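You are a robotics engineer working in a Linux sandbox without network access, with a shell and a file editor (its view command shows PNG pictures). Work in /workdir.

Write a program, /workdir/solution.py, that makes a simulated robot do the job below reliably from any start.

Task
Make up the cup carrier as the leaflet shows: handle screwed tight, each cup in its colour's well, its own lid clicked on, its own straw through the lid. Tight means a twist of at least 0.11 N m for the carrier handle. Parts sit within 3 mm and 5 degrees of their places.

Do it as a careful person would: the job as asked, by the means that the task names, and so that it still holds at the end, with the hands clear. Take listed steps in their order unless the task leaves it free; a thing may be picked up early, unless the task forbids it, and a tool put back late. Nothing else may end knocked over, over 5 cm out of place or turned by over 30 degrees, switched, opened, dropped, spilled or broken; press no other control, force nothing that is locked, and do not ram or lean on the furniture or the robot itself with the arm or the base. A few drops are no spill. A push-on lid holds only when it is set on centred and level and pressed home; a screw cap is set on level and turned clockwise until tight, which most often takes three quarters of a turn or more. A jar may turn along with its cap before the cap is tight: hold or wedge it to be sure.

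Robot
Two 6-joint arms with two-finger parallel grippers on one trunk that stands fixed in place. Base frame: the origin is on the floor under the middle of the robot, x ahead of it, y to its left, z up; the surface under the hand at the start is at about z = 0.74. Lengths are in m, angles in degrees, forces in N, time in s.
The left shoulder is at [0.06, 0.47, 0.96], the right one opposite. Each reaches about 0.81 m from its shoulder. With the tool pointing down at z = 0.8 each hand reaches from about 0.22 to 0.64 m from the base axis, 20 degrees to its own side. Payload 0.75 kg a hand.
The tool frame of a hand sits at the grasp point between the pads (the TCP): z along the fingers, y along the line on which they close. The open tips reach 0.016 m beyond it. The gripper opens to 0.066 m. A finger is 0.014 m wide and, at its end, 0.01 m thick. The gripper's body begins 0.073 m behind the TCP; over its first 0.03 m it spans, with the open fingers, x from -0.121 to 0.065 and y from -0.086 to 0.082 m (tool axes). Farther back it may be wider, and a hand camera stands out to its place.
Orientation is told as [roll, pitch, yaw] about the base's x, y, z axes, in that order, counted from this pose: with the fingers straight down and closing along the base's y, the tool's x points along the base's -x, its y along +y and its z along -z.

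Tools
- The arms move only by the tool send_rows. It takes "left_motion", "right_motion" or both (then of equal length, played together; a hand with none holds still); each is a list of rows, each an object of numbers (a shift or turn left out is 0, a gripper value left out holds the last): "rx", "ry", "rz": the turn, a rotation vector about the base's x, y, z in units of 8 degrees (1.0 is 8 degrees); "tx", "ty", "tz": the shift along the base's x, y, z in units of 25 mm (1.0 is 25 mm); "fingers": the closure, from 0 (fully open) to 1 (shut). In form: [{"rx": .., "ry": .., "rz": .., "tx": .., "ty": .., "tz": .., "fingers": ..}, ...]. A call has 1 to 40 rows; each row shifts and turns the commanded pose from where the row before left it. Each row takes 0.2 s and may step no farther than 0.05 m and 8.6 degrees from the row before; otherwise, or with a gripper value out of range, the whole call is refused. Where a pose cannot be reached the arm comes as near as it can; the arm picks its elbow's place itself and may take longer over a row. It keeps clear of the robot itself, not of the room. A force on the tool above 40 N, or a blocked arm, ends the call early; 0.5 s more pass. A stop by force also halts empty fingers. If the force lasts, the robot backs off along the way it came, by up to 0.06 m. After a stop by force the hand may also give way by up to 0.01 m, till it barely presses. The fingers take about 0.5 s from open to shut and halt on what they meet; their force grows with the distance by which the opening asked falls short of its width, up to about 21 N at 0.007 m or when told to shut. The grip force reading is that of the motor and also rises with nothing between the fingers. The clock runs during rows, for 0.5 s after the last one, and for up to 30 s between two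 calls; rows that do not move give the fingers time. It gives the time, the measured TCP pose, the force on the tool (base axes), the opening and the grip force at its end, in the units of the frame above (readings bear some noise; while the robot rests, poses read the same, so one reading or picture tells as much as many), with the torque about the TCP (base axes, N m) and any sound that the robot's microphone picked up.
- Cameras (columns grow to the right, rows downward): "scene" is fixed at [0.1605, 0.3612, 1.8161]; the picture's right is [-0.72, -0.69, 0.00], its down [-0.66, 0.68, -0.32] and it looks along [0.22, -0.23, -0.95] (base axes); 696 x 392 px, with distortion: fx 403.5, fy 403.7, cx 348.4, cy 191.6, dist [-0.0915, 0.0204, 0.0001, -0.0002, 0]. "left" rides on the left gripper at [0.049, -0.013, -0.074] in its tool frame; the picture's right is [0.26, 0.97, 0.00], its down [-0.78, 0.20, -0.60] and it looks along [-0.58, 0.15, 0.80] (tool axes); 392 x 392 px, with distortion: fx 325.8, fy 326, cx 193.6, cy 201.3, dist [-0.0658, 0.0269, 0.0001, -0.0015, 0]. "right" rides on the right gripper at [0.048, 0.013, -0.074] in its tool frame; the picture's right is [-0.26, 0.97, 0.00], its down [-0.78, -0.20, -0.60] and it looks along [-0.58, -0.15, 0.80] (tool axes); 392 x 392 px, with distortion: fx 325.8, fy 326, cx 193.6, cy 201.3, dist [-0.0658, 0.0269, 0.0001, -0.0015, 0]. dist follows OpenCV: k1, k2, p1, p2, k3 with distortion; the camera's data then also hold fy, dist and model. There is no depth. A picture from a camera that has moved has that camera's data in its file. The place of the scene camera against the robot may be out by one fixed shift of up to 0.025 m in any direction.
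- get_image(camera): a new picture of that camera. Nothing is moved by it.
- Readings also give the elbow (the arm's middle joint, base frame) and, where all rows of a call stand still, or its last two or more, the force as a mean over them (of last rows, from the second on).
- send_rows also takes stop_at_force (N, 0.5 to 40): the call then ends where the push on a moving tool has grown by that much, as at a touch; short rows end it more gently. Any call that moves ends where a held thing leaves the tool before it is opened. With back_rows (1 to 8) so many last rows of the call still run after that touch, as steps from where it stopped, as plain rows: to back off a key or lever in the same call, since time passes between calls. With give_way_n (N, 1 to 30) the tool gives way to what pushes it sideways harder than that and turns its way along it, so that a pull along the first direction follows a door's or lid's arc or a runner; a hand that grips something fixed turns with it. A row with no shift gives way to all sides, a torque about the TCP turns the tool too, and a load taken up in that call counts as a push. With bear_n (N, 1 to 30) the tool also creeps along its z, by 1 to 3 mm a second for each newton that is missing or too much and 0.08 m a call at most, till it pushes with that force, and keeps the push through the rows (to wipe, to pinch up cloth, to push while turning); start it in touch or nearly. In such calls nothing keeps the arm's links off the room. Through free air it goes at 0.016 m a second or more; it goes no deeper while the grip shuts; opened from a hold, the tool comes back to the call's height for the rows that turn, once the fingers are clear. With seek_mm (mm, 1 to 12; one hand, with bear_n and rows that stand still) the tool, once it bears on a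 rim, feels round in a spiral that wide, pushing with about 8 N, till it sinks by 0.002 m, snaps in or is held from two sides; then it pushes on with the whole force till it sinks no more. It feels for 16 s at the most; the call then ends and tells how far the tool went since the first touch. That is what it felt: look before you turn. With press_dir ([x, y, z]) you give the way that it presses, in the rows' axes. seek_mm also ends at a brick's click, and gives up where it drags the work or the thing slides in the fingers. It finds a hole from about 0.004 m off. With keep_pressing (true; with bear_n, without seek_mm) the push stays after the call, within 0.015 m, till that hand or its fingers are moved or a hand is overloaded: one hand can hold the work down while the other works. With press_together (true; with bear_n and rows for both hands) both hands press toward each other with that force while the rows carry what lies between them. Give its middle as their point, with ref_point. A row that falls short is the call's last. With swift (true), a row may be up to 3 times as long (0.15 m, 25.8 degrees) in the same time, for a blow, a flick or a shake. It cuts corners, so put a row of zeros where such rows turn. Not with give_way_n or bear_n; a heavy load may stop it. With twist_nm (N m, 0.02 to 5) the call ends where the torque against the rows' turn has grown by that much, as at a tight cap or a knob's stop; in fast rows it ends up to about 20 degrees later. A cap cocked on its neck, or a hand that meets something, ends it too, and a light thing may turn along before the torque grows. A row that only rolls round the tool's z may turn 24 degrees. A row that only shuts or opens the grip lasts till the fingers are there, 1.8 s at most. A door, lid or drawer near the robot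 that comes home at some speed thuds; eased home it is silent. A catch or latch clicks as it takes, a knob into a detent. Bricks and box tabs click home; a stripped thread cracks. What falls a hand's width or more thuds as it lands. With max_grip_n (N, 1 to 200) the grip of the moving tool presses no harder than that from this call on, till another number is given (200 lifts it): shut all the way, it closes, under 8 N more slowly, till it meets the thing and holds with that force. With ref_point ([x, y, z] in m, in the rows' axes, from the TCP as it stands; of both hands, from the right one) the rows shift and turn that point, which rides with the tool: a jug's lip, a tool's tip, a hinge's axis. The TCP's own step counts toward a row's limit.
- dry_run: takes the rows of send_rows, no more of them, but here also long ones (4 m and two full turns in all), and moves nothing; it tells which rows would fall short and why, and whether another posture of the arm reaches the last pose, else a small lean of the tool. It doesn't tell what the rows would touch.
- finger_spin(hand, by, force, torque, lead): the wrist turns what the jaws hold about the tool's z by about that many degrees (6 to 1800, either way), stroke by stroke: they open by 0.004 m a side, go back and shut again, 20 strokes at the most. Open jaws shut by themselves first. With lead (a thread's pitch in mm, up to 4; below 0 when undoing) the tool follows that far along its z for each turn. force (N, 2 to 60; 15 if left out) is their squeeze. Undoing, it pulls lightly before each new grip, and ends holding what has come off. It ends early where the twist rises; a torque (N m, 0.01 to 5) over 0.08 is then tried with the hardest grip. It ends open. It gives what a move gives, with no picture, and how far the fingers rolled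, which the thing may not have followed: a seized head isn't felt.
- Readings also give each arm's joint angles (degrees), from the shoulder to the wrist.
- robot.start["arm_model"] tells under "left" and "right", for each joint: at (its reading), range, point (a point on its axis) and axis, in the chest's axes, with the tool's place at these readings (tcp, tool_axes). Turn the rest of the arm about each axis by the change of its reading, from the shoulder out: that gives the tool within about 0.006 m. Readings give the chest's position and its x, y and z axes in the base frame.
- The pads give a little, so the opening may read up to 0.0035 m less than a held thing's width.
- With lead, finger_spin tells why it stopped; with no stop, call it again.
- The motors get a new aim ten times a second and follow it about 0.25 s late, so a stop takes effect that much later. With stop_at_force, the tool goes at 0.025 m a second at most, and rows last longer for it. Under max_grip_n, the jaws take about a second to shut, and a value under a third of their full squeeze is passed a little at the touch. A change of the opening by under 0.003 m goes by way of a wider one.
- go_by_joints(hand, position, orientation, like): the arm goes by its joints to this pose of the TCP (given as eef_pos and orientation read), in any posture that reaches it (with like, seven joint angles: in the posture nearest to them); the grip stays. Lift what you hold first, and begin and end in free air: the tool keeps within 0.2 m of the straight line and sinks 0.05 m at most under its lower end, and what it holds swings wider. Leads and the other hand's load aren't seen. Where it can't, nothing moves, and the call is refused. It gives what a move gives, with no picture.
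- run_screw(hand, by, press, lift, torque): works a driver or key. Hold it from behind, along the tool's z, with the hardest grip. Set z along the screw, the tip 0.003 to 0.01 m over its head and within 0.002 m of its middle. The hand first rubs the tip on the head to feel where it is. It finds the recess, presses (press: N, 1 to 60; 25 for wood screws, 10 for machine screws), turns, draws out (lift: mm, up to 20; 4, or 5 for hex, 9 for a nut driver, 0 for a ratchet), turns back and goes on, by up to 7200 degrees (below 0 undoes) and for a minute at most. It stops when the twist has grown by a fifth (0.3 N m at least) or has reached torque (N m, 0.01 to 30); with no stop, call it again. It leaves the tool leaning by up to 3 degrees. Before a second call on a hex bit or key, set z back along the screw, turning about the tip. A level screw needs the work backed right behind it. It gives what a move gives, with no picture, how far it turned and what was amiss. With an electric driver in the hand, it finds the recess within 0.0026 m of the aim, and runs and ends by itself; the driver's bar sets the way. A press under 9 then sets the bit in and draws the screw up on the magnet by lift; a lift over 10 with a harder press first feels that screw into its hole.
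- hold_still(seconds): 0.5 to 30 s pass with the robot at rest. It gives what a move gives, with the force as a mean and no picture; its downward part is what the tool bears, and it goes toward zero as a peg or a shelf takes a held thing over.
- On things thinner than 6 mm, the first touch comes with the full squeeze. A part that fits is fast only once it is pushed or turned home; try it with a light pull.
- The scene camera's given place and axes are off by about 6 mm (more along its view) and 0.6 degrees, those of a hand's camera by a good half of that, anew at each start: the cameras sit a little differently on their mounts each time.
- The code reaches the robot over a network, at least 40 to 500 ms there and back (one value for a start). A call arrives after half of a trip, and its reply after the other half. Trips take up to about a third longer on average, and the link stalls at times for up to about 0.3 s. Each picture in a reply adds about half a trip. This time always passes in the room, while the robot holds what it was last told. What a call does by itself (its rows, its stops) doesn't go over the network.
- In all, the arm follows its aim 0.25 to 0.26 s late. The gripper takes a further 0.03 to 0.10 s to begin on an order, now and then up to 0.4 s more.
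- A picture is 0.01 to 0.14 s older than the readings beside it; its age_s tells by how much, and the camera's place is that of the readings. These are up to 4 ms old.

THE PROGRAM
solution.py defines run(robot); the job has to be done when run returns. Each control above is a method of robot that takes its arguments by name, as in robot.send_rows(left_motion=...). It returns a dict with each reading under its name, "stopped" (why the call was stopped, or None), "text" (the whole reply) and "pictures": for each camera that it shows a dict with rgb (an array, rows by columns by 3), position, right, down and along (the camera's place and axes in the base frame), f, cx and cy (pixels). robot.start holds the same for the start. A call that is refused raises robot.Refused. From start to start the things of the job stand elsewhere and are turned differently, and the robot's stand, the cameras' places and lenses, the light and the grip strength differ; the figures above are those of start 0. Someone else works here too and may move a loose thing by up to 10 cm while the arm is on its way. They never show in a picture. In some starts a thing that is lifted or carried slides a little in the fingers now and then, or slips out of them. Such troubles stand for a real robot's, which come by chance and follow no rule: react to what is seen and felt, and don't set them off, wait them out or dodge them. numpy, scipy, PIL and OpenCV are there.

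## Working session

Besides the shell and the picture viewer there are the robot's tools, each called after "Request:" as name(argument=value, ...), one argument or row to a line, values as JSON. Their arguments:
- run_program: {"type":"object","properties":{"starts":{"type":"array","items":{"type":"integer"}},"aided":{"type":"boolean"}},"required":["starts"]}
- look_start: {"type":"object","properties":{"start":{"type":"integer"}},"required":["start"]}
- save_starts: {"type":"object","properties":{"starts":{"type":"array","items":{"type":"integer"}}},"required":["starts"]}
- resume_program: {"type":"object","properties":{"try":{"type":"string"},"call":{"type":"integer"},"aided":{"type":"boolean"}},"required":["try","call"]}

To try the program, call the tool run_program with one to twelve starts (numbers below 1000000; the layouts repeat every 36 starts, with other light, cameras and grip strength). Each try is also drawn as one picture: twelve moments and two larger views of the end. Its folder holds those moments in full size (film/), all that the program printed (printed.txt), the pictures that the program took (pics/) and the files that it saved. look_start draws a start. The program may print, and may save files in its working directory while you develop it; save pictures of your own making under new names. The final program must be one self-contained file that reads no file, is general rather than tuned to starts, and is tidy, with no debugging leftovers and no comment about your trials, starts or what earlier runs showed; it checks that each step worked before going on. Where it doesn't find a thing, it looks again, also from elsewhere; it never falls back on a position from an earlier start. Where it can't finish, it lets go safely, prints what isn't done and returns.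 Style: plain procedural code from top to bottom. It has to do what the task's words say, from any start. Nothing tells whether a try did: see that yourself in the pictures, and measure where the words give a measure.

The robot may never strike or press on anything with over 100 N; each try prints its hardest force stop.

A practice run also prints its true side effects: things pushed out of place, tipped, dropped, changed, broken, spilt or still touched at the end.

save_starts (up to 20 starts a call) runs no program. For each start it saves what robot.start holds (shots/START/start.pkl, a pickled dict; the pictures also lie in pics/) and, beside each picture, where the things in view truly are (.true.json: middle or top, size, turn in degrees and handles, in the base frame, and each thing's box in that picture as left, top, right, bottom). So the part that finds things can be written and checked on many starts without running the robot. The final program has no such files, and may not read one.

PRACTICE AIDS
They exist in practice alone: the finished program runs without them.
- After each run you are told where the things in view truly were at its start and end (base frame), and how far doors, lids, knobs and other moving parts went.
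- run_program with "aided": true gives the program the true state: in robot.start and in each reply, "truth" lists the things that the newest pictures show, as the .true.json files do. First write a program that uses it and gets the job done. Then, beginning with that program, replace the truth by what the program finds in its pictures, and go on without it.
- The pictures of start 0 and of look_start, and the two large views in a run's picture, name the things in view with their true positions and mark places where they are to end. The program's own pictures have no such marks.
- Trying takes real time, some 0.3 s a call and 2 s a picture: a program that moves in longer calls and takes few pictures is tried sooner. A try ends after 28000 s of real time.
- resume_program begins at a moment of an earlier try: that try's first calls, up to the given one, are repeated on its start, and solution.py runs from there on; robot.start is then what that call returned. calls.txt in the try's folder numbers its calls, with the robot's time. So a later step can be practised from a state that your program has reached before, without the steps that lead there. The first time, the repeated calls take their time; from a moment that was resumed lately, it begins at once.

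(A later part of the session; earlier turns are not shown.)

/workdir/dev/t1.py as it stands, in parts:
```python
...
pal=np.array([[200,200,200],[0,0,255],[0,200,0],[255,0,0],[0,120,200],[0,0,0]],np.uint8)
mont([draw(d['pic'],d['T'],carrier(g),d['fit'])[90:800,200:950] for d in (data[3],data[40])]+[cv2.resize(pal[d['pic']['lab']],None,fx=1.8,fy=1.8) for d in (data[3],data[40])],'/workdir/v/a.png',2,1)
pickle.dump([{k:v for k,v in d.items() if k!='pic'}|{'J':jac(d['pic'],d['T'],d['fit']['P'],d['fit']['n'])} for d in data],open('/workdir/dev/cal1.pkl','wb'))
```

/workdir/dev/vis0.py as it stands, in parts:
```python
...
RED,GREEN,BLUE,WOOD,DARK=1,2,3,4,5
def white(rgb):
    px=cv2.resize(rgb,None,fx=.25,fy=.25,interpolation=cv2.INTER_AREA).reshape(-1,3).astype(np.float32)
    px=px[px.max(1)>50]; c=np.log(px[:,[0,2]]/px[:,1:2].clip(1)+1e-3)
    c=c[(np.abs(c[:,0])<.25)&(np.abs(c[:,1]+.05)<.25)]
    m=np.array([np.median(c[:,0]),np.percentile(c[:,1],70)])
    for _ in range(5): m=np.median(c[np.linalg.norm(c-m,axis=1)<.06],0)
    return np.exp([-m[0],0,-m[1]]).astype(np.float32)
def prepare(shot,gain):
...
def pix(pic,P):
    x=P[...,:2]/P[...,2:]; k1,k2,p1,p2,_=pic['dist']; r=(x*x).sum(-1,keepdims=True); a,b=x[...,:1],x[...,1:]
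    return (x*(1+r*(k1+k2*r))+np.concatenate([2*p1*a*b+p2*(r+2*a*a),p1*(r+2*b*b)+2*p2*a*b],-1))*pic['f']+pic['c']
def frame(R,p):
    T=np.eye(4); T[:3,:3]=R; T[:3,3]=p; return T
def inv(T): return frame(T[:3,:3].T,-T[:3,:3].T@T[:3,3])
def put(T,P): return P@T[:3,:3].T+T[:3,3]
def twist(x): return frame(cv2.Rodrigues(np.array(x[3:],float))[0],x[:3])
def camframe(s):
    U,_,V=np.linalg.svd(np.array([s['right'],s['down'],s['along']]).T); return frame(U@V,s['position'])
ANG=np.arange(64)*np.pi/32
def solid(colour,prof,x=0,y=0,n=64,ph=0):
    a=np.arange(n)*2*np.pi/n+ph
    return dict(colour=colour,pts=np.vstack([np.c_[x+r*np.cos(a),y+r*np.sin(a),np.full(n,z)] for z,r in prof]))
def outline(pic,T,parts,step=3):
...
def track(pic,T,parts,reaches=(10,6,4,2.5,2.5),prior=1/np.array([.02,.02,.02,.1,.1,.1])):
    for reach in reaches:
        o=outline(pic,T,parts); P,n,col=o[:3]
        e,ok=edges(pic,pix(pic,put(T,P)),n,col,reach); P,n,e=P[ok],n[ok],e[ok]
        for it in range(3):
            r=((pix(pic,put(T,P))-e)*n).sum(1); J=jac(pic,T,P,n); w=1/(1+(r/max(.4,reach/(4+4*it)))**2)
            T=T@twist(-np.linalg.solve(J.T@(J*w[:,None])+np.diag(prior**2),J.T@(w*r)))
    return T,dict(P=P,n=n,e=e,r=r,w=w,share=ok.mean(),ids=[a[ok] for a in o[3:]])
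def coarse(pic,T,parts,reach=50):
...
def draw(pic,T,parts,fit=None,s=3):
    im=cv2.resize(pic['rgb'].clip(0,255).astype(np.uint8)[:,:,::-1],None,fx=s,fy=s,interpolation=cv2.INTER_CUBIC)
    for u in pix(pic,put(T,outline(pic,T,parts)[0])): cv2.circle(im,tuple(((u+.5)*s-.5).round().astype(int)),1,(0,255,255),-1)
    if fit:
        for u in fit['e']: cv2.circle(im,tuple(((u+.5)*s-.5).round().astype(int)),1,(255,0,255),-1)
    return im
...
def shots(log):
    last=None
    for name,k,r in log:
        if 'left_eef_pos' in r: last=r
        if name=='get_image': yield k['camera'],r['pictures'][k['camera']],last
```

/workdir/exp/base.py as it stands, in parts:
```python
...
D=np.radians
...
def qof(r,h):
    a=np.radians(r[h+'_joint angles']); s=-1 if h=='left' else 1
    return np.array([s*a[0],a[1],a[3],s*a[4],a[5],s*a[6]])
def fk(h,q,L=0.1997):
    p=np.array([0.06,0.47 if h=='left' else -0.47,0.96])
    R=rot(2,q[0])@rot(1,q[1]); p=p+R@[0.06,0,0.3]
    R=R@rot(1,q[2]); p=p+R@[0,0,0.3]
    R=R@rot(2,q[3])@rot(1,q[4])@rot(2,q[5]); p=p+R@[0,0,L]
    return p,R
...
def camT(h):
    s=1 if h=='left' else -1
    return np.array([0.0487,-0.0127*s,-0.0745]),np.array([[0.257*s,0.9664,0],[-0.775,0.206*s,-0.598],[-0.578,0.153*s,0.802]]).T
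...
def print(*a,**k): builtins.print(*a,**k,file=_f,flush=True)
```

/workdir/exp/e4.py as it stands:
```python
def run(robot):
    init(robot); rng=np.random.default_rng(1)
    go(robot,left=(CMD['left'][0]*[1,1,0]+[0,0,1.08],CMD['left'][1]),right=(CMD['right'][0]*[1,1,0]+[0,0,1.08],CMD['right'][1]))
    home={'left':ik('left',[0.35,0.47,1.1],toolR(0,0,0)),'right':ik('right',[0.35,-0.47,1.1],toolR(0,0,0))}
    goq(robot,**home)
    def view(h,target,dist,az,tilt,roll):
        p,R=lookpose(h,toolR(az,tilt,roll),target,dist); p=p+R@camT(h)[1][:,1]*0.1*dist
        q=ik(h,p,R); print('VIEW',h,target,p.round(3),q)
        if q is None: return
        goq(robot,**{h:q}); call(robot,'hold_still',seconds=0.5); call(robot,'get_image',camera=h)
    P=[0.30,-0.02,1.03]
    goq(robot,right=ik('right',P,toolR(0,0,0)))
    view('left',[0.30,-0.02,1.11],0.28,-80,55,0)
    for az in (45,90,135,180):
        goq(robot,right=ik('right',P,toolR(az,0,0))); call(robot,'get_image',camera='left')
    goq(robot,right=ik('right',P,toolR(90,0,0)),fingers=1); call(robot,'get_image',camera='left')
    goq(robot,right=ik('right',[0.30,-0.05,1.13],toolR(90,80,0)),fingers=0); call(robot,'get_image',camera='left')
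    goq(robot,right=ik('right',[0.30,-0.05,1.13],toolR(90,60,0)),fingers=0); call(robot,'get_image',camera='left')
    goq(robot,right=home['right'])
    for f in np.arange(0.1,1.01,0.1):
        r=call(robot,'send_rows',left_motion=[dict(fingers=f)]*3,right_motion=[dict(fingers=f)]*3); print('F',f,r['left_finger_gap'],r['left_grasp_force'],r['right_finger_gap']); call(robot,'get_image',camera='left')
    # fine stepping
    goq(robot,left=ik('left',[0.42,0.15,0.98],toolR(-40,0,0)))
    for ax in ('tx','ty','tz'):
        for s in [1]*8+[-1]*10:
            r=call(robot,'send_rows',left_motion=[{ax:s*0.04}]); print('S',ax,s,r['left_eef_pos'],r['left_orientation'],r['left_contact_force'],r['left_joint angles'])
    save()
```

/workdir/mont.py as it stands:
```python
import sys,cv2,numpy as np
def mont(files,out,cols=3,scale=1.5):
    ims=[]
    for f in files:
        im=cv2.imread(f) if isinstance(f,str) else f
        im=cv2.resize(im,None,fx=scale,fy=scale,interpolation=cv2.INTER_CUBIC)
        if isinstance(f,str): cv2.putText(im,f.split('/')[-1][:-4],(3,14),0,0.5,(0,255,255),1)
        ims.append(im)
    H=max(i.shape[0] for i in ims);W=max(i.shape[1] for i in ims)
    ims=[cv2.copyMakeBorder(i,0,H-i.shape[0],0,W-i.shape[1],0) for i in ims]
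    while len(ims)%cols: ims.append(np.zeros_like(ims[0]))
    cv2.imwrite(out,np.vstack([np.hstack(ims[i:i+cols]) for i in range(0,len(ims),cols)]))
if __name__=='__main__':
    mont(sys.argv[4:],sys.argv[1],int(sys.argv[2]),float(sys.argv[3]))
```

```bash
cd /workdir; grep -E "^Q" runs/008_start3/log.txt | cut -c1-190
```

```text
QJ [ 0.05 -1.57 -0.12 -0.04 -0.21  0.35] [-38.29   7.09  96.13  -0.47  63.69   1.58] [7.9, -6.6, 1.6] [0.16, 0.12, -0.04]
Q [ 0.14 -1.26 -0.42  0.14 -0.17 -0.02] [-38.14   7.03  96.18  -0.4   63.9    2.19] [0.0, 0.2, -2.5] [-0.22, -0.14, 0.03]
Q [ 0.07 -0.97 -0.74  0.2   0.12  0.2 ] [-37.82   6.99  96.25  -0.21  63.86   2.22] [-2.7, 1.5, -4.8] [-0.2, -0.18, 0.03]
Q [-0.04 -0.77 -0.73  0.36 -0.04 -0.06] [-37.46   7.03  95.99  -0.12  64.27   2.73] [-4.6, 2.0, -3.1] [-0.23, -0.12, 0.03]
Q [-0.02 -0.47 -0.97  0.47  0.27 -0.07] [-37.22   6.99  95.98   0.02  64.21   2.99] [-3.5, 1.9, -3.2] [-0.21, -0.08, 0.03]
Q [ 0.19 -0.3  -0.81  0.3   0.    0.22] [-37.18   7.06  95.57   0.44  64.73   2.95] [-6.1, 5.2, -2.7] [-0.22, -0.18, 0.0]
Q [ 0.2  -0.11 -1.    0.19  0.28  0.29] [-36.94   7.13  95.51   0.8   64.7    3.13] [-7.0, 5.0, -2.3] [-0.23, -0.14, 0.02]
Q [-0.06 -0.37 -0.71 -0.05  0.01  0.03] [-36.93   7.14  95.47   0.8   64.72   3.14] [-2.9, 1.9, -0.4] [0.02, 0.01, -0.06]
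Q [-0.03 -0.55 -0.57 -0.37 -0.11  0.08] [-37.21   7.07  95.58   0.86  64.59   2.84] [-2.8, 2.7, -1.5] [-0.07, -0.13, -0.02]
Q [-0.16 -0.85 -0.19 -0.3  -0.26 -0.18] [-37.34   7.11  95.45   0.55  64.49   2.85] [4.7, -2.7, 1.7] [0.2, 0.16, -0.03]
Q [-0.06 -1.05 -0.05 -0.43 -0.26 -0.03] [-37.69   7.06  95.56   0.43  64.24   2.46] [4.1, -2.5, 1.1] [0.21, 0.08, -0.04]
Q [-0.01 -1.25  0.01 -0.45 -0.28 -0.  ] [-37.98   7.02  95.75   0.19  64.01   2.17] [5.3, -4.5, 1.1] [0.21, 0.11, -0.05]
Q [-0.23 -1.46 -0.21 -0.17 -0.13 -0.35] [-38.02   6.97  96.22  -0.33  63.61   2.27] [8.6, -7.0, 0.9] [0.19, 0.14, -0.01]
Q [-0.13 -1.55 -0.08 -0.   -0.32 -0.26] [-38.36   6.82  96.35  -0.76  63.55   1.93] [8.6, -7.0, 1.4] [0.24, 0.16, -0.02]
Q [-0.1  -1.48 -0.16 -0.2  -0.26 -0.26] [-38.64   6.5   96.68  -0.8   63.24   1.68] [8.5, -6.5, 0.7] [0.2, 0.15, -0.03]
Q [-0.21 -1.63 -0.05 -0.06 -0.38 -0.07] [-38.78   6.39  96.82  -1.2   63.11   1.24] [7.2, -6.0, 1.4] [0.21, 0.14, -0.03]
Q [-0.03 -1.66  0.06 -0.33 -0.4   0.21] [-39.22   6.18  96.95  -1.17  62.88   0.71] [7.1, -5.6, 0.8] [0.19, 0.17, -0.03]
Q [-0.15 -1.7   0.15 -0.22 -0.49  0.11] [-39.35   5.96  97.12  -1.53  62.72   0.56] [8.3, -5.7, 0.6] [0.21, 0.18, -0.05]
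Q [-0.24 -1.75  0.25 -0.12 -0.49  0.04] [-39.51   5.76  97.26  -1.89  62.47   0.38] [8.2, -6.5, 1.2] [0.19, 0.14, -0.06]
Q [-0.04 -1.4  -0.21  0.26 -0.13  0.18] [-39.46   5.66  97.47  -2.02  62.36   0.49] [5.0, -3.5, 0.2] [0.09, 0.2, 0.02]
Q [ 0.13 -1.17 -0.46  0.36  0.12 -0.16] [-39.37   5.69  97.48  -1.87  62.36   1.09] [0.8, -0.5, -1.7] [-0.2, -0.16, -0.01]
Q [ 0.03 -0.9  -0.7   0.48  0.23 -0.19] [-39.02   5.66  97.47  -1.74  62.5    1.36] [-0.7, 0.2, -1.8] [-0.22, -0.17, 0.02]
Q [ 0.2  -0.66 -0.92  0.36  0.36 -0.03] [-38.95   5.67  97.43  -1.36  62.62   1.45] [-3.4, 2.2, -2.8] [-0.18, -0.09, 0.05]
Q [ 0.21 -0.37 -1.06  0.24  0.27  0.06] [-38.71   5.64  97.33  -1.    62.96   1.61] [-5.3, 3.7, -3.9] [-0.23, -0.16, 0.0]
Q [ 0.24 -0.21 -1.01  0.1   0.21  0.28] [-38.49   5.72  97.02  -0.61  63.27   1.64] [-6.2, 5.3, -3.1] [-0.22, -0.15, 0.05]
Q [-0.01 -0.19 -0.92  0.3   0.06 -0.14] [-37.98   5.96  96.68  -0.56  63.67   2.31] [-6.5, 5.3, -2.3] [-0.19, -0.15, 0.05]
Q [ 0.2  -0.13 -1.02  0.16  0.27  0.06] [-37.94   6.15  96.54  -0.17  63.71   2.37] [-4.8, 3.0, 0.0] [-0.07, -0.03, 0.01]
Q [-0.03 -0.18 -1.04  0.44  0.29 -0.27] [-37.47   6.45  96.31  -0.19  63.94   2.94] [-6.3, 4.9, -3.2] [-0.19, -0.18, 0.04]
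Q [ 0.17  0.02 -1.22  0.17  0.54  0.06] [-37.41   6.49  96.24   0.32  63.94   2.86] [-6.5, 4.4, -2.8] [-0.24, -0.13, 0.03]
QH [ 0.12 -0.25 -0.71  0.17  0.1   0.01] [-37.37   6.76  95.73   0.32  64.38   2.91] [-5.4, 4.3, -1.6] [-0.18, -0.1, 0.03]
QH [ 0.04 -0.3  -0.58  0.2   0.12 -0.08] [-37.28   6.82  95.59   0.29  64.36   3.01] [-3.0, 3.4, -0.5] [-0.13, -0.06, 0.02]
QF [ 0.03 -0.31 -0.55  0.19  0.   -0.09] [-37.28   6.83  95.56   0.3   64.48   3.01] [-3.7, 1.9, -1.3] [-0.24, -0.14, 0.05]
QF [ 0.03 -0.34 -0.49  0.19 -0.12 -0.09] [-37.28   6.86  95.5    0.3   64.6    3.01] [-4.0, 2.7, -0.6] [-0.2, -0.19, 0.03]
QF [ 0.03 -0.34 -0.49  0.19 -0.12 -0.09] [-37.28   6.86  95.5    0.3   64.6    3.01] [-3.4, 2.1, 0.2] [-0.19, -0.14, 0.0]
Q [ 0.02 -0.31 -0.76  0.3   0.1   0.01] [-33.27  10.82  91.78   4.2   68.38   6.91] [-7.8, 4.4, -2.7] [-0.21, -0.14, 0.01]
Q [-0.13 -1.74  0.15 -0.06 -0.45 -0.15] [-37.12   8.26  94.86   0.55  64.93   3.08] [8.5, -6.4, 1.6] [0.2, 0.13, -0.02]
Q [ 0.03 -0.39 -0.69  0.27 -0.09  0.01] [-33.27  10.91  91.7    4.22  68.57   6.91] [-5.7, 3.6, -2.0] [-0.13, -0.05, 0.01]
Q [-0.16 -1.59  0.05 -0.02 -0.4  -0.29] [-37.09   8.11  94.96   0.52  64.88   3.22] [8.4, -6.7, 0.8] [0.18, 0.15, 0.03]
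Q [ 0.14 -1.65 -0.73  0.09  0.    0.1 ] [-33.38   4.16  91.75   4.41  68.48   6.82] [0.6, 0.7, -4.3] [-0.2, -0.14, -0.03]
Q [ 0.09 -0.25 -0.07 -0.41 -0.1   0.04] [-37.33   6.77  95.09   0.9   64.58   2.89] [1.2, -1.1, 3.4] [0.23, 0.14, 0.0]
Q [ 0.   -1.54 -0.94  0.24  0.2  -0.07] [-33.25   4.05  91.95   4.25  68.28   6.99] [1.3, -0.1, -4.7] [-0.19, -0.13, 0.02]
Q [ 0.13 -0.47  0.49 -0.32 -0.76  0.02] [-37.37   6.98  94.52   0.81  65.24   2.9 ] [0.6, -0.7, 3.7] [0.24, 0.13, -0.03]
QG [ 0.31 -0.08  0.26 -0.19 -0.57  0.27] [-27.72  12.69 130.24   0.19  37.46   2.33] [0.6, -0.3, 3.8] [0.12, 0.17, -0.05]
Q stopped in row 9 (left hand): the force on the tool changed by as much as was asked; the commanded pose now lies on the row's line, as far along as the tool got [0.3294, 0.3294, 0.7639] [-
Q None [0.3294, 0.3294, 0.7639] [-0.5, 0.5, 0.9]
Q None [0.3294, 0.3294, 0.764] [-0.7, 0.7, 0.2]
Q None [0.3295, 0.3294, 0.7638] [0.1, 0.3, -30.2] [-4.8, 3.9, 18.6]
Q None [0.3297, 0.3295, 0.7636] [0.1, 0.2, -30.2] [-10.2, 6.1, 36.3]
Q stopped in row 1 (left hand): the force on the tool passed its limit at 51 N (the readings are from after the stop); the commanded pose is now the measured one [0.3301, 0.3275, 0.7645] [0.
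Q None [0.3303, 0.3282, 0.7641] [0.1, -0.1, -30.2] [-3.6, 2.2, 16.5]
Q None [0.3305, 0.3283, 0.7639] [0.1, -0.2, -30.2] [-9.1, 3.6, 35.4]
Q None [0.3304, 0.3284, 0.764] [0.1, -0.1, -30.2] [-5.4, 2.0, 19.4]
Q None [0.3302, 0.3283, 0.7642] [0.1, -0.1, -30.3] [1.2, -1.7, 1.8]
Q None [0.3273, 0.3297, 0.7643] [0.1, 0.9, -30.2] [2.6, -1.1, -7.3]
Q None [0.3274, 0.3297, 0.7696] [0.1, 0.9, -30.2] [2.5, -0.8, -6.7]
Q None [0.3268, 0.3299, 0.774] [0.1, 0.9, -30.2] [1.5, -1.2, -6.3]
Q None [0.3262, 0.3303, 0.7785] [0.1, 1.1, -30.2] [0.5, 0.0, -5.8]
Q None [0.326, 0.3307, 0.7832] [0.1, 1.2, -30.2] [1.0, -0.8, -5.6]
Q None [0.3259, 0.3307, 0.7877] [0.1, 1.1, -30.2] [-0.3, 0.3, -6.5]
Q None [0.3253, 0.3311, 0.7931] [0.1, 1.2, -30.2] [-0.4, -0.3, -5.6]
Q None [0.325, 0.3313, 0.7976] [0.1, 1.2, -30.2] [-0.7, 0.9, -6.9]
```

```bash
cd /workdir/dev
cat > t4.py <<'E'
from vis0 import *
from scipy.optimize import least_squares
np.set_printoptions(linewidth=250,suppress=True)
log=pickle.load(open('/workdir/runs/007_start3/log.pkl','rb'))
S=list(shots(log))[:8]
tips={0:[(265,66),(232,102)],1:[(228,65),(265,109)],2:[(208,75),(293,102)],3:[(214,93),(298,86)],4:[(278,70),(242,107)],5:[(258,74),(258,74)],6:[],7:[(1583-1410,667-470),(1669-1410,685-470)]}
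pics=[prepare(s,np.ones(3,np.float32)) for c,s,r in S]
def TT(i,x):
    c,s,r=S[i]; p,R=fk('right',qof(r,'right')+np.r_[0,0,0,x[6:9]]); return twist(x[:6])@inv(camframe(s))@frame(R,p)
def res(x):
    o=[]
    for i,t in tips.items():
        if not t: continue
        g=S[i][2]['right_finger_gap']/2; uv=pix(pics[i],put(TT(i,x),np.array([[0,g,.016],[0,-g,.016]]))); t=np.array(t)/1.2
        a,b=(uv-t).ravel(),(uv[::-1]-t).ravel(); o.append(a if a@a<b@b else b)
    return np.r_[np.concatenate(o),x/np.r_[[.008]*3,[.04]*6]]
s=least_squares(res,np.zeros(9)); x=s.x; print(x.round(3),np.abs(s.fun).max())
gx,gy,gz=np.arange(-135,76,3),np.arange(-96,97,3),np.arange(-210,25,3)
G=np.stack(np.meshgrid(gx,gy,gz,indexing='ij'),-1)/1e3; keep=np.ones(G.shape[:3],bool)
for i in (0,1,2,3,4,6,7):
    m=cv2.dilate((cv2.GaussianBlur(pics[i]['rgb'],(0,0),.7).max(2)<58).astype(np.uint8),np.ones((3,3),np.uint8))
    uv=pix(pics[i],put(TT(i,x),G)).round().astype(int).clip(0,391); keep&=m[uv[...,1],uv[...,0]]>0
ims=[]
for M,a,b in ((keep.any(1).T,gx,gz),(keep.any(0).T,gy,gz),(keep[:,:,gz>-100].any(2).T,gx,gy),(keep[:,:,gz>-70].any(2).T,gx,gy)):
    im=cv2.resize(255-M.astype(np.uint8)*150,None,fx=6,fy=6,interpolation=cv2.INTER_NEAREST); im=cv2.cvtColor(im,cv2.COLOR_GRAY2BGR)
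    for v in range(-200,100,20):
        X=int((v-a[0])*2+3);Y=int((v-b[0])*2+3)
        cv2.line(im,(X,0),(X,999),(255,150,150));cv2.line(im,(0,Y),(999,Y),(255,150,150)); cv2.putText(im,str(v),(X-12,10),0,.35,(0,0,255)); cv2.putText(im,str(v),(0,Y),0,.35,(0,0,255))
    ims.append(im)
from mont import mont
mont(ims,'/workdir/v/a.png',4,1)
E
python3 t4.py
```

```text
[-0.003  0.002 -0.014 -0.009  0.001 -0.065 -0.067  0.042 -0.016] 4.464090723358595
```

View /workdir/v/a.png

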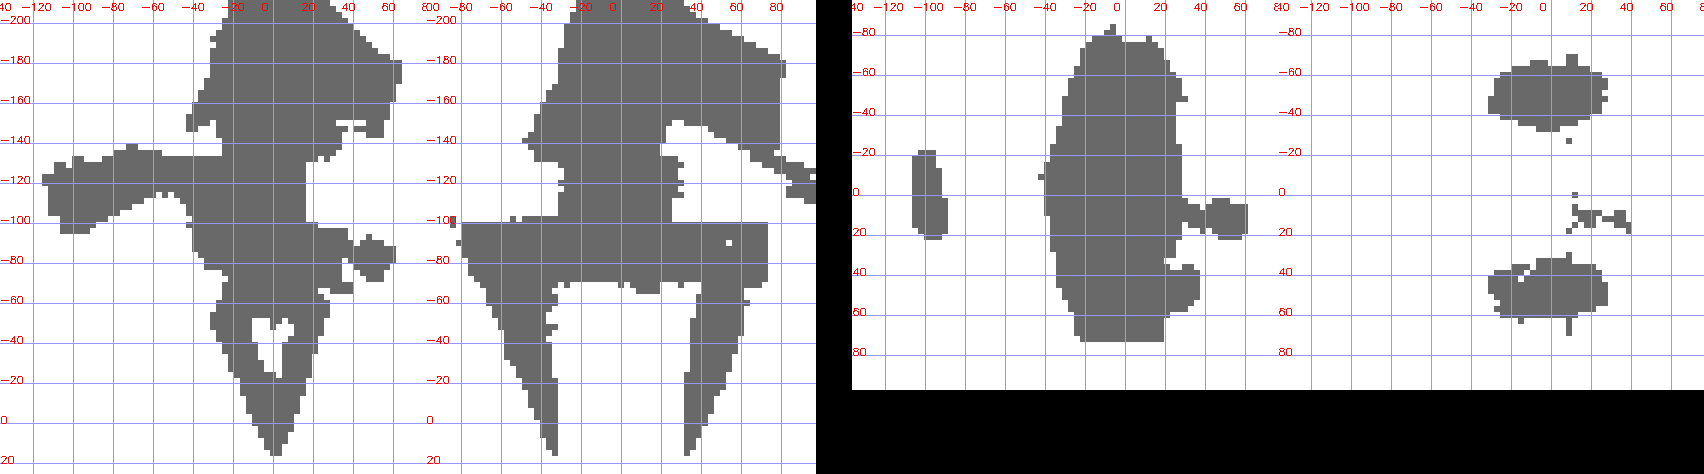

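```bash
cd /workdir/dev
cat > t5.py <<'E'
from vis0 import *
from mont import mont
import glob
np.set_printoptions(linewidth=200,suppress=True)
def load(f):
    s=json.load(open(f+'.json')); s['rgb']=cv2.imread(f+'.png')[:,:,::-1]; return s
d='/workdir/runs/006_start3/pics/'
gain={h:white(load(d+'000_'+h)['rgb']) for h in ('left','right')}
def shapefit(items,model,g,prior):
    ds=[]
    for name,pos,col in items:
        s=load(d+name); pic=prepare(s,gain[name[4:]]); T=inv(camframe(s))@frame(np.eye(3),pos)
        T=coarse(pic,T,model(g,col)); ds.append(dict(pic=pic,T=T,col=col,T0=T))
    for rnd in range(8):
        H=np.diag(1/prior**2);b=np.zeros(len(g))
        for e in ds:
            e['T'],e['fit']=track(e['pic'],e['T'],model(g,e['col']),(8,5,3) if rnd<2 else (3,2.5),prior=1/np.array([.005,.005,.005,.003,.003,.003]))
            def res(x,gg):
                parts=model(gg,e['col']); k,i0,i1,w=e['fit']['ids']; P=np.array([parts[a]['pts'][b_]*(1-ww)+parts[a]['pts'][c]*ww for a,b_,c,ww in zip(k,i0,i1,w)])
                return np.r_[((pix(e['pic'],put(e['T']@twist(x),P))-e['fit']['e'])*e['fit']['n']).sum(1)*np.sqrt(e['fit']['w']),x[3:]*100]
            r0=res(np.zeros(6),g)
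            Jx=np.array([(res(v*1e-5,g)-r0)/1e-5 for v in np.eye(6)]).T; Jg=np.array([(res(np.zeros(6),g+v*1e-5)-r0)/1e-5 for v in np.eye(len(g))]).T
            Q,_=np.linalg.qr(Jx); Jg-=Q@(Q.T@Jg); H+=Jg.T@Jg; b+=Jg.T@r0
        g=g-np.linalg.solve(H,b)
    print((g*1000).round(2),[(np.median(np.abs(e['fit']['r'])).round(2),round(e['fit']['share'],2)) for e in ds])
    return ds,g
def crop(e,parts,circles=(),s=4,pad=12):
    im=draw(e['pic'],e['T'],parts,None,s)
    for z,r in circles:
        for u in pix(e['pic'],put(e['T'],np.c_[r*np.cos(ANG),r*np.sin(ANG),ANG*0+z]))[::2]: cv2.circle(im,tuple(((u+.5)*s-.5).round().astype(int)),1,(255,255,255),-1)
    uv=pix(e['pic'],put(e['T'],np.vstack([p['pts'] for p in parts]))); a=((uv.min(0)-pad)*s).astype(int).clip(0);b=((uv.max(0)+pad)*s).astype(int)
    return im[a[1]:b[1],a[0]:b[0]]
if __name__=='__main__':
    lid=lambda g,c:[solid(c,[(0,.0295),(g[0],.0295)])]
    L=[.284,.474,.748]
    ds,g=shapefit([('006_left',L,RED),('009_left',L,RED),('013_left',L,RED),('057_right',[.417,-.227,.748],GREEN)],lid,np.array([.012]),np.array([.003]))
    ims=[crop(e,lid(g,RED),[(.022,.011),(.022,.007),(g[0],.011),(.018,.0045)]) for e in ds[1:3]]
    cup=lambda g,c:[solid(c,[(0,g[0]),(.114,g[1])]),solid(c,[(.114,.026),(.118,.026)])]
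    ds,g=shapefit([('018_left',[.407,.466,.748],BLUE),('021_left',[.407,.466,.748],BLUE),('018_left',[.499,.463,.748],GREEN)],cup,np.array([.02,.025]),np.array([.003]*2))
    ims+=[crop(e,cup(g,RED),s=3) for e in ds[1:2]]
    car=lambda g,c:[dict(solid(WOOD,[(g[0],.097),(g[1],.097)]),under=1)]+[solid(c,[(g[1],g[2]),(.046,g[2])],g[3]*np.cos(D(a+81)),g[3]*np.sin(D(a+81))) for c,a in ((RED,-150),(GREEN,-30),(BLUE,90))]
    C=[.363,.138,.74]
    ds,g=shapefit([('026_left',C,0),('030_left',C,0),('033_left',C,0)],car,np.array([.002,.013,.0288,.0624]),np.array([.003]*4))
    for e in ds[2:]:
        e2=dict(e); ims.append(crop(e,[solid(0,[(g[1],.004),(g[1]+.012,.004)])],s=8,pad=15))
        e2['T']=e['T']@twist([g[3]*np.cos(D(-69)),g[3]*np.sin(D(-69)),0,0,0,0]); ims.append(crop(e2,[solid(0,[(g[1],g[2]),(.046,g[2])])],[(.046,.0235),(g[1],.0235)]))
    han=lambda g,c:[solid(WOOD,[(g[0],g[1]),(g[0]+.004,.0152),(.196,.0152),(.2,g[1])]),solid(0,[(.02,g[2]),(g[0],g[2])]),solid(0,[(0,g[3]),(g[4],g[3])])]
    Hh=[.523,.171,.74]
    ds,g=shapefit([('037_left',Hh,0),('044_left',Hh,0)],han,np.array([.16,.012,.005,.01,.012]),np.array([.003]*5))
    ims+=[crop(ds[0],han(g,0),s=2.5),crop(ds[1],han(g,0)[:1])]
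    s=load(d+'040_left'); ims.append(cv2.resize(s['rgb'][120:220,130:220,::-1],None,fx=5,fy=5,interpolation=cv2.INTER_CUBIC))
    mont(ims,'/workdir/v/a.png',4,0.75)
E
python3 t5.py
```

```text
[10.42] [(np.float64(0.1), np.float64(0.93)), (np.float64(0.15), np.float64(0.96)), (np.float64(0.13), np.float64(0.96)), (np.float64(0.1), np.float64(0.92))]
[19.81 23.85] [(np.float64(0.27), np.float64(0.69)), (np.float64(0.26), np.float64(0.83)), (np.float64(0.16), np.float64(0.64))]
[ 0.51 13.06 29.01 62.52] [(np.float64(0.19), np.float64(0.88)), (np.float64(0.17), np.float64(0.54)), (np.float64(0.24), np.float64(0.5))]
[161.63  10.6    5.05   9.41   7.54] [(np.float64(0.2), np.float64(0.97)), (np.float64(0.17), np.float64(0.71))]
```

View /workdir/v/a.png

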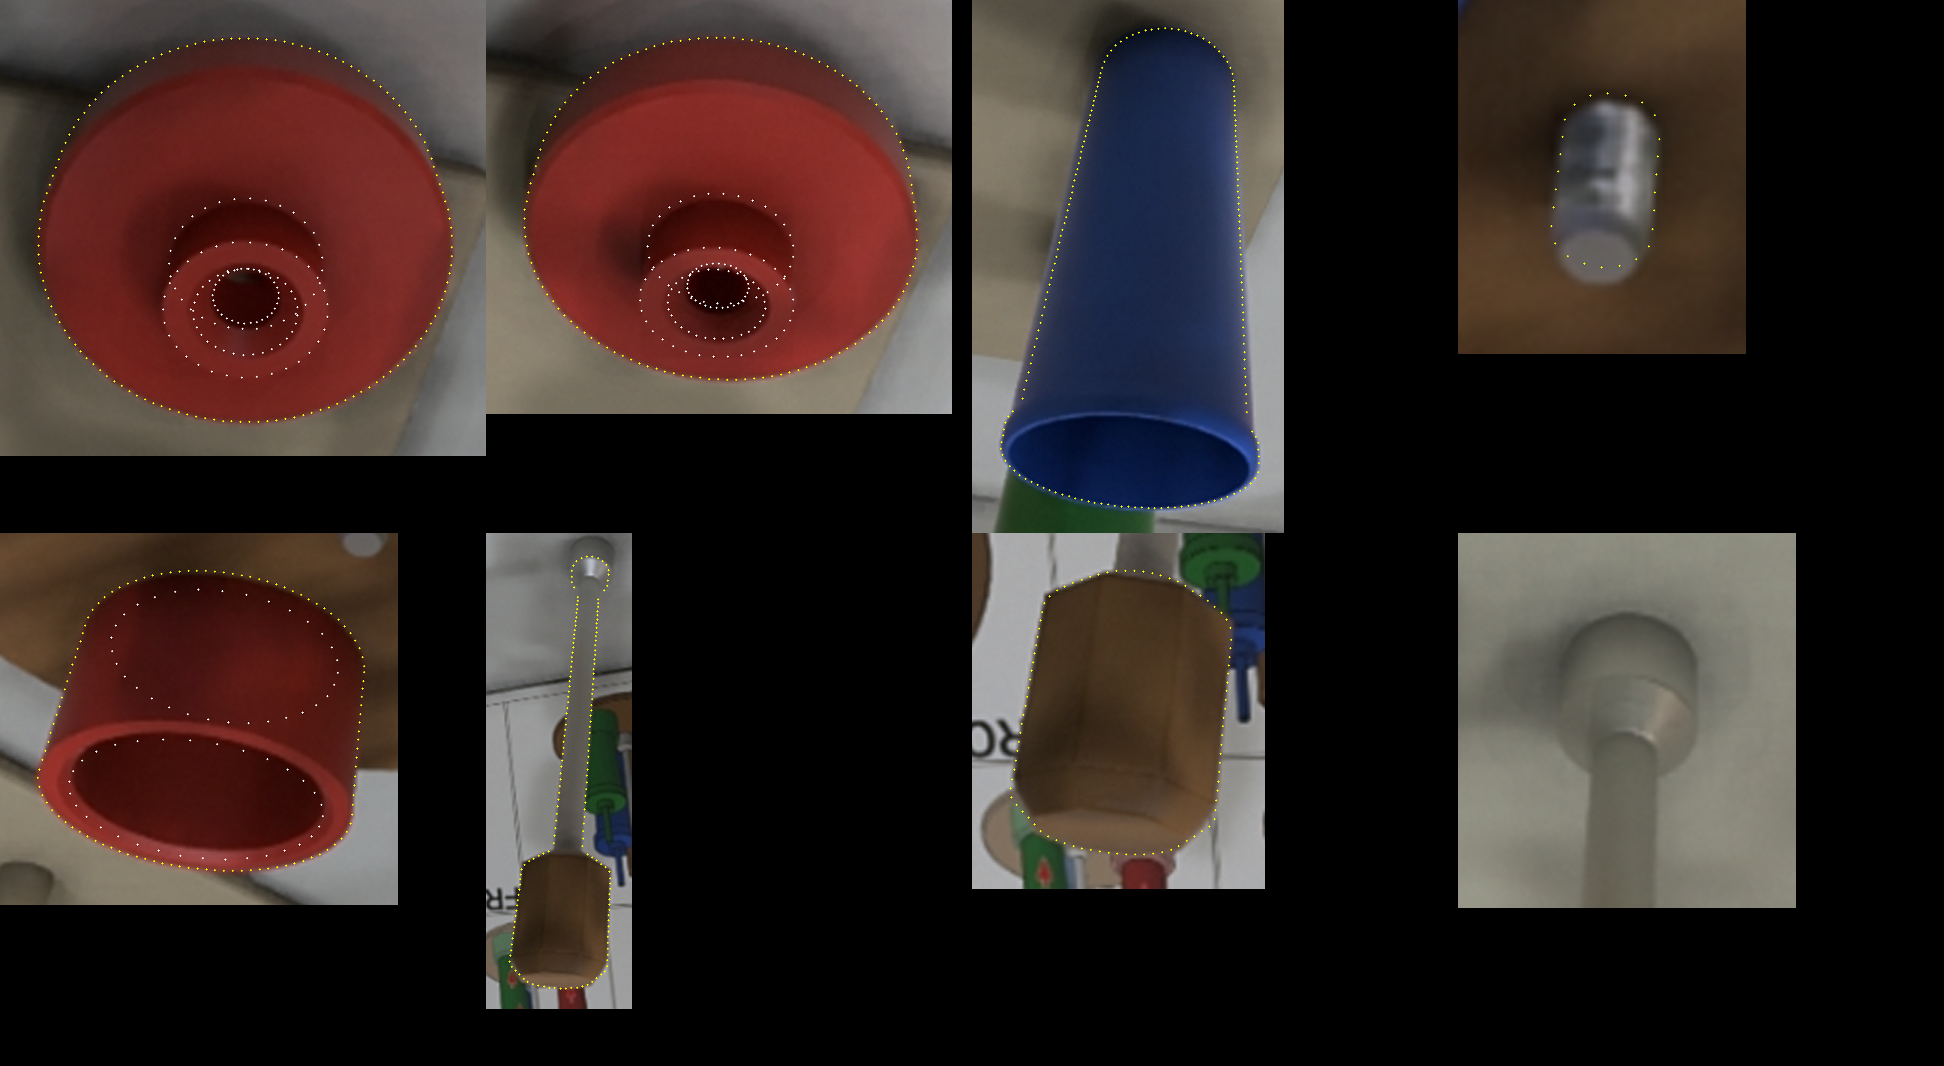

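```bash
cd /workdir/dev
cat > t6.py <<'E'
from vis0 import *
from mont import mont
from scipy.optimize import least_squares
np.set_printoptions(linewidth=200,suppress=True)
def finger(g,gap,s):
    z0,a0,t0,a1,d1,t1,x0,x1,d0=g
    return dict(colour=0,pts=np.array([[x0+i*a0,s*(gap/2+y),z0] for i in (-1,1) for y in (d0,t0)]+[[x1+i*a1,s*(gap/2+y),-.04] for i in (-1,1) for y in (d1,t1)]))
items=[]
for s in range(0,40):
    st=pickle.load(open(f'/workdir/shots/{s}/start.pkl','rb'))
    for h in ('left','right'): items.append([(h,prepare(st['pictures'][h],np.ones(3,np.float32)),st[h+'_finger_gap'])])
log=pickle.load(open('/workdir/runs/007_start3/log.pkl','rb'))
items.append([('left',prepare(s,np.ones(3,np.float32)),r['left_finger_gap']) for c,s,r in list(shots(log))[7:15]])
def M(h):
    p,R=camT(h); U,_,V=np.linalg.svd(R); return inv(frame(U@V,p))
def dark_edges(pic,uv,n,reach):
    t=np.arange(-reach-3,reach+3.01,.5); g=(uv[:,None]+t[None,:,None]*n[:,None]).astype(np.float32)
    c=cv2.remap(pic['rgb'].max(2),g[...,0],g[...,1],cv2.INTER_CUBIC,borderMode=cv2.BORDER_REPLICATE)
    grad=np.pad(c[:,2:]-c[:,:-2],((0,0),(1,1))); m=len(t)-12; sl=lambda a,o:a[:,6+o:6+o+m]
    score=(sl(grad,0)>=sl(grad,-1))*(sl(grad,0)>sl(grad,1))*(sl(c,-5)<62)*(sl(c,5)>sl(c,-5)+25)*sl(grad,0)
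    b=score.argmax(1); r=np.arange(len(b)); g0,g1,g2=grad[r,b+5],grad[r,b+6],grad[r,b+7]
    return uv+n*(t[b+6]+.25*(g0-g2)/np.minimum(g0-2*g1+g2,-1e-6))[:,None],(score[r,b]>0)&(uv>3).all(1)&(uv<388).all(1)
g=np.array([.016,.003,.002,.024,.002,.023,0,0,0]); X=np.zeros((len(items),6)); pr=np.r_[[.002]*3,[.004]*3]
for rnd,reach in enumerate([30,25,20,15,10,6,4,3,3,3]):
    H=np.diag(1/np.array([.0001]+[.004]*8)**2); b=np.zeros(9); red=[]
    for i,it in enumerate(items):
        obs=[]
        for h,pic,gap in it:
            T=M(h)@twist(X[i]); parts=[finger(g,gap,s) for s in (1,-1)]
            P,n,col,k,i0,i1,w=outline(pic,T,parts,5); e,ok=dark_edges(pic,pix(pic,put(T,P)),n,reach); ok&=P[:,2]>-.022
            obs.append((h,pic,gap,n[ok],e[ok],k[ok],i0[ok],i1[ok],w[ok]))
        def res(x,gg):
            o=[]
            for h,pic,gap,n,e,k,i0,i1,w in obs:
                A=np.array([finger(gg,gap,s)['pts'] for s in (1,-1)]); o.append(((pix(pic,put(M(h)@twist(x),A[k,i0]*(1-w)+A[k,i1]*w))-e)*n).sum(1))
            return np.concatenate(o)
        r=res(X[i],g); w=np.sqrt(1/(1+(r/(reach/4))**2))/2
        Jx=np.vstack([np.array([(res(X[i]+v*1e-5,g)-r)/1e-5*w for v in np.eye(6)]).T,np.diag(1/pr)]); Jg=np.vstack([np.array([(res(X[i],g+v*1e-5)-r)/1e-5*w for v in np.eye(9)]).T,np.zeros((6,9))]); r0=np.r_[r*w,X[i]/pr]
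        Q,_=np.linalg.qr(Jx); Jp=Jg-Q@(Q.T@Jg); H+=Jp.T@Jp; b+=Jp.T@r0; red.append((Jx,Jg,r0,np.median(np.abs(r))))
    dg=-np.linalg.solve(H,b) if rnd>0 else 0*g; g=g+dg
    for i,(Jx,Jg,r0,_) in enumerate(red): X[i]-=np.linalg.lstsq(Jx,r0+Jg@dg,rcond=None)[0]
    print((g*1e3).round(2),np.median([a[3] for a in red]).round(2),np.max([a[3] for a in red]).round(2))
for o in (0,1): print((X[o:80:2].mean(0)*1e3).round(2),(X[o:80:2].std(0)*1e3).round(2))
print('start7',(X[14:16]*1e3).round(1),'start26',(X[52:54]*1e3).round(1),(X[[6,80]]*1e3).round(1))
ims=[]
for i,j in ((0,0),(1,0),(80,4),(80,7)):
    h,pic,gap=items[i][j]; pic=dict(pic,rgb=pic['rgb']*1.7); ims.append(draw(pic,M(h)@twist(X[i]),[finger(g,gap,s) for s in (1,-1)],None,1.2))
mont(ims,'/workdir/v/a.png',4,1)
E
time python3 t6.py
```

```text
[16.  3.  2. 24.  2. 23.  0.  0.  0.] 10.73 24.78
[15.9   4.81  2.27 19.3   3.72 28.01  3.71  0.9  -0.04] 3.01 13.28
[15.86  4.95  1.94 20.15  4.97 25.25  3.69 -0.04  0.  ] 0.42 3.06
[15.81  4.97  1.89 20.31  5.17 25.47  3.71 -0.18  0.03] 0.17 1.11
[15.75  4.98  1.81 20.28  5.18 25.55  3.74 -0.16  0.03] 0.13 0.97
[15.69  4.98  1.75 20.26  5.19 25.73  3.77 -0.18  0.03] 0.12 0.64
[15.62  4.98  1.74 20.24  5.19 25.73  3.79 -0.18  0.03] 0.11 0.54
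[15.57  4.98  1.74 20.22  5.19 25.78  3.8  -0.18  0.02] 0.11 0.24
[15.52  4.98  1.73 20.21  5.19 25.8   3.81 -0.18  0.01] 0.11 0.22
[15.47  4.98  1.72 20.19  5.18 25.79  3.82 -0.17  0.  ] 0.11 0.24
[-0.61 -0.32 -0.15 -0.17  0.1   1.04] [2.91 2.07 3.78 1.59 0.65 2.29]
[ 0.49  0.19 -0.18  0.38 -0.08 -0.6 ] [2.98 2.44 3.75 1.21 0.75 2.19]
start7 [[ 3.3 -0.9  0.6 -0.3  1.3  0.6]
 [ 1.   3.6  1.1 -0.8 -0.8  2.1]] start26 [[-3.   4.1  3.   0.7 -0.3 -0.8]
 [-1.7  1.2  2.1  0.1  0.  -2.1]] [[ 3.7 -2.8 -0.9 -1.8 -0.5  4.6]
 [ 4.9 -4.5 -5.  -0.5 -0.8 -2.9]]
real	0m26.221s
user	0m25.018s
sys	0m0.831s
```

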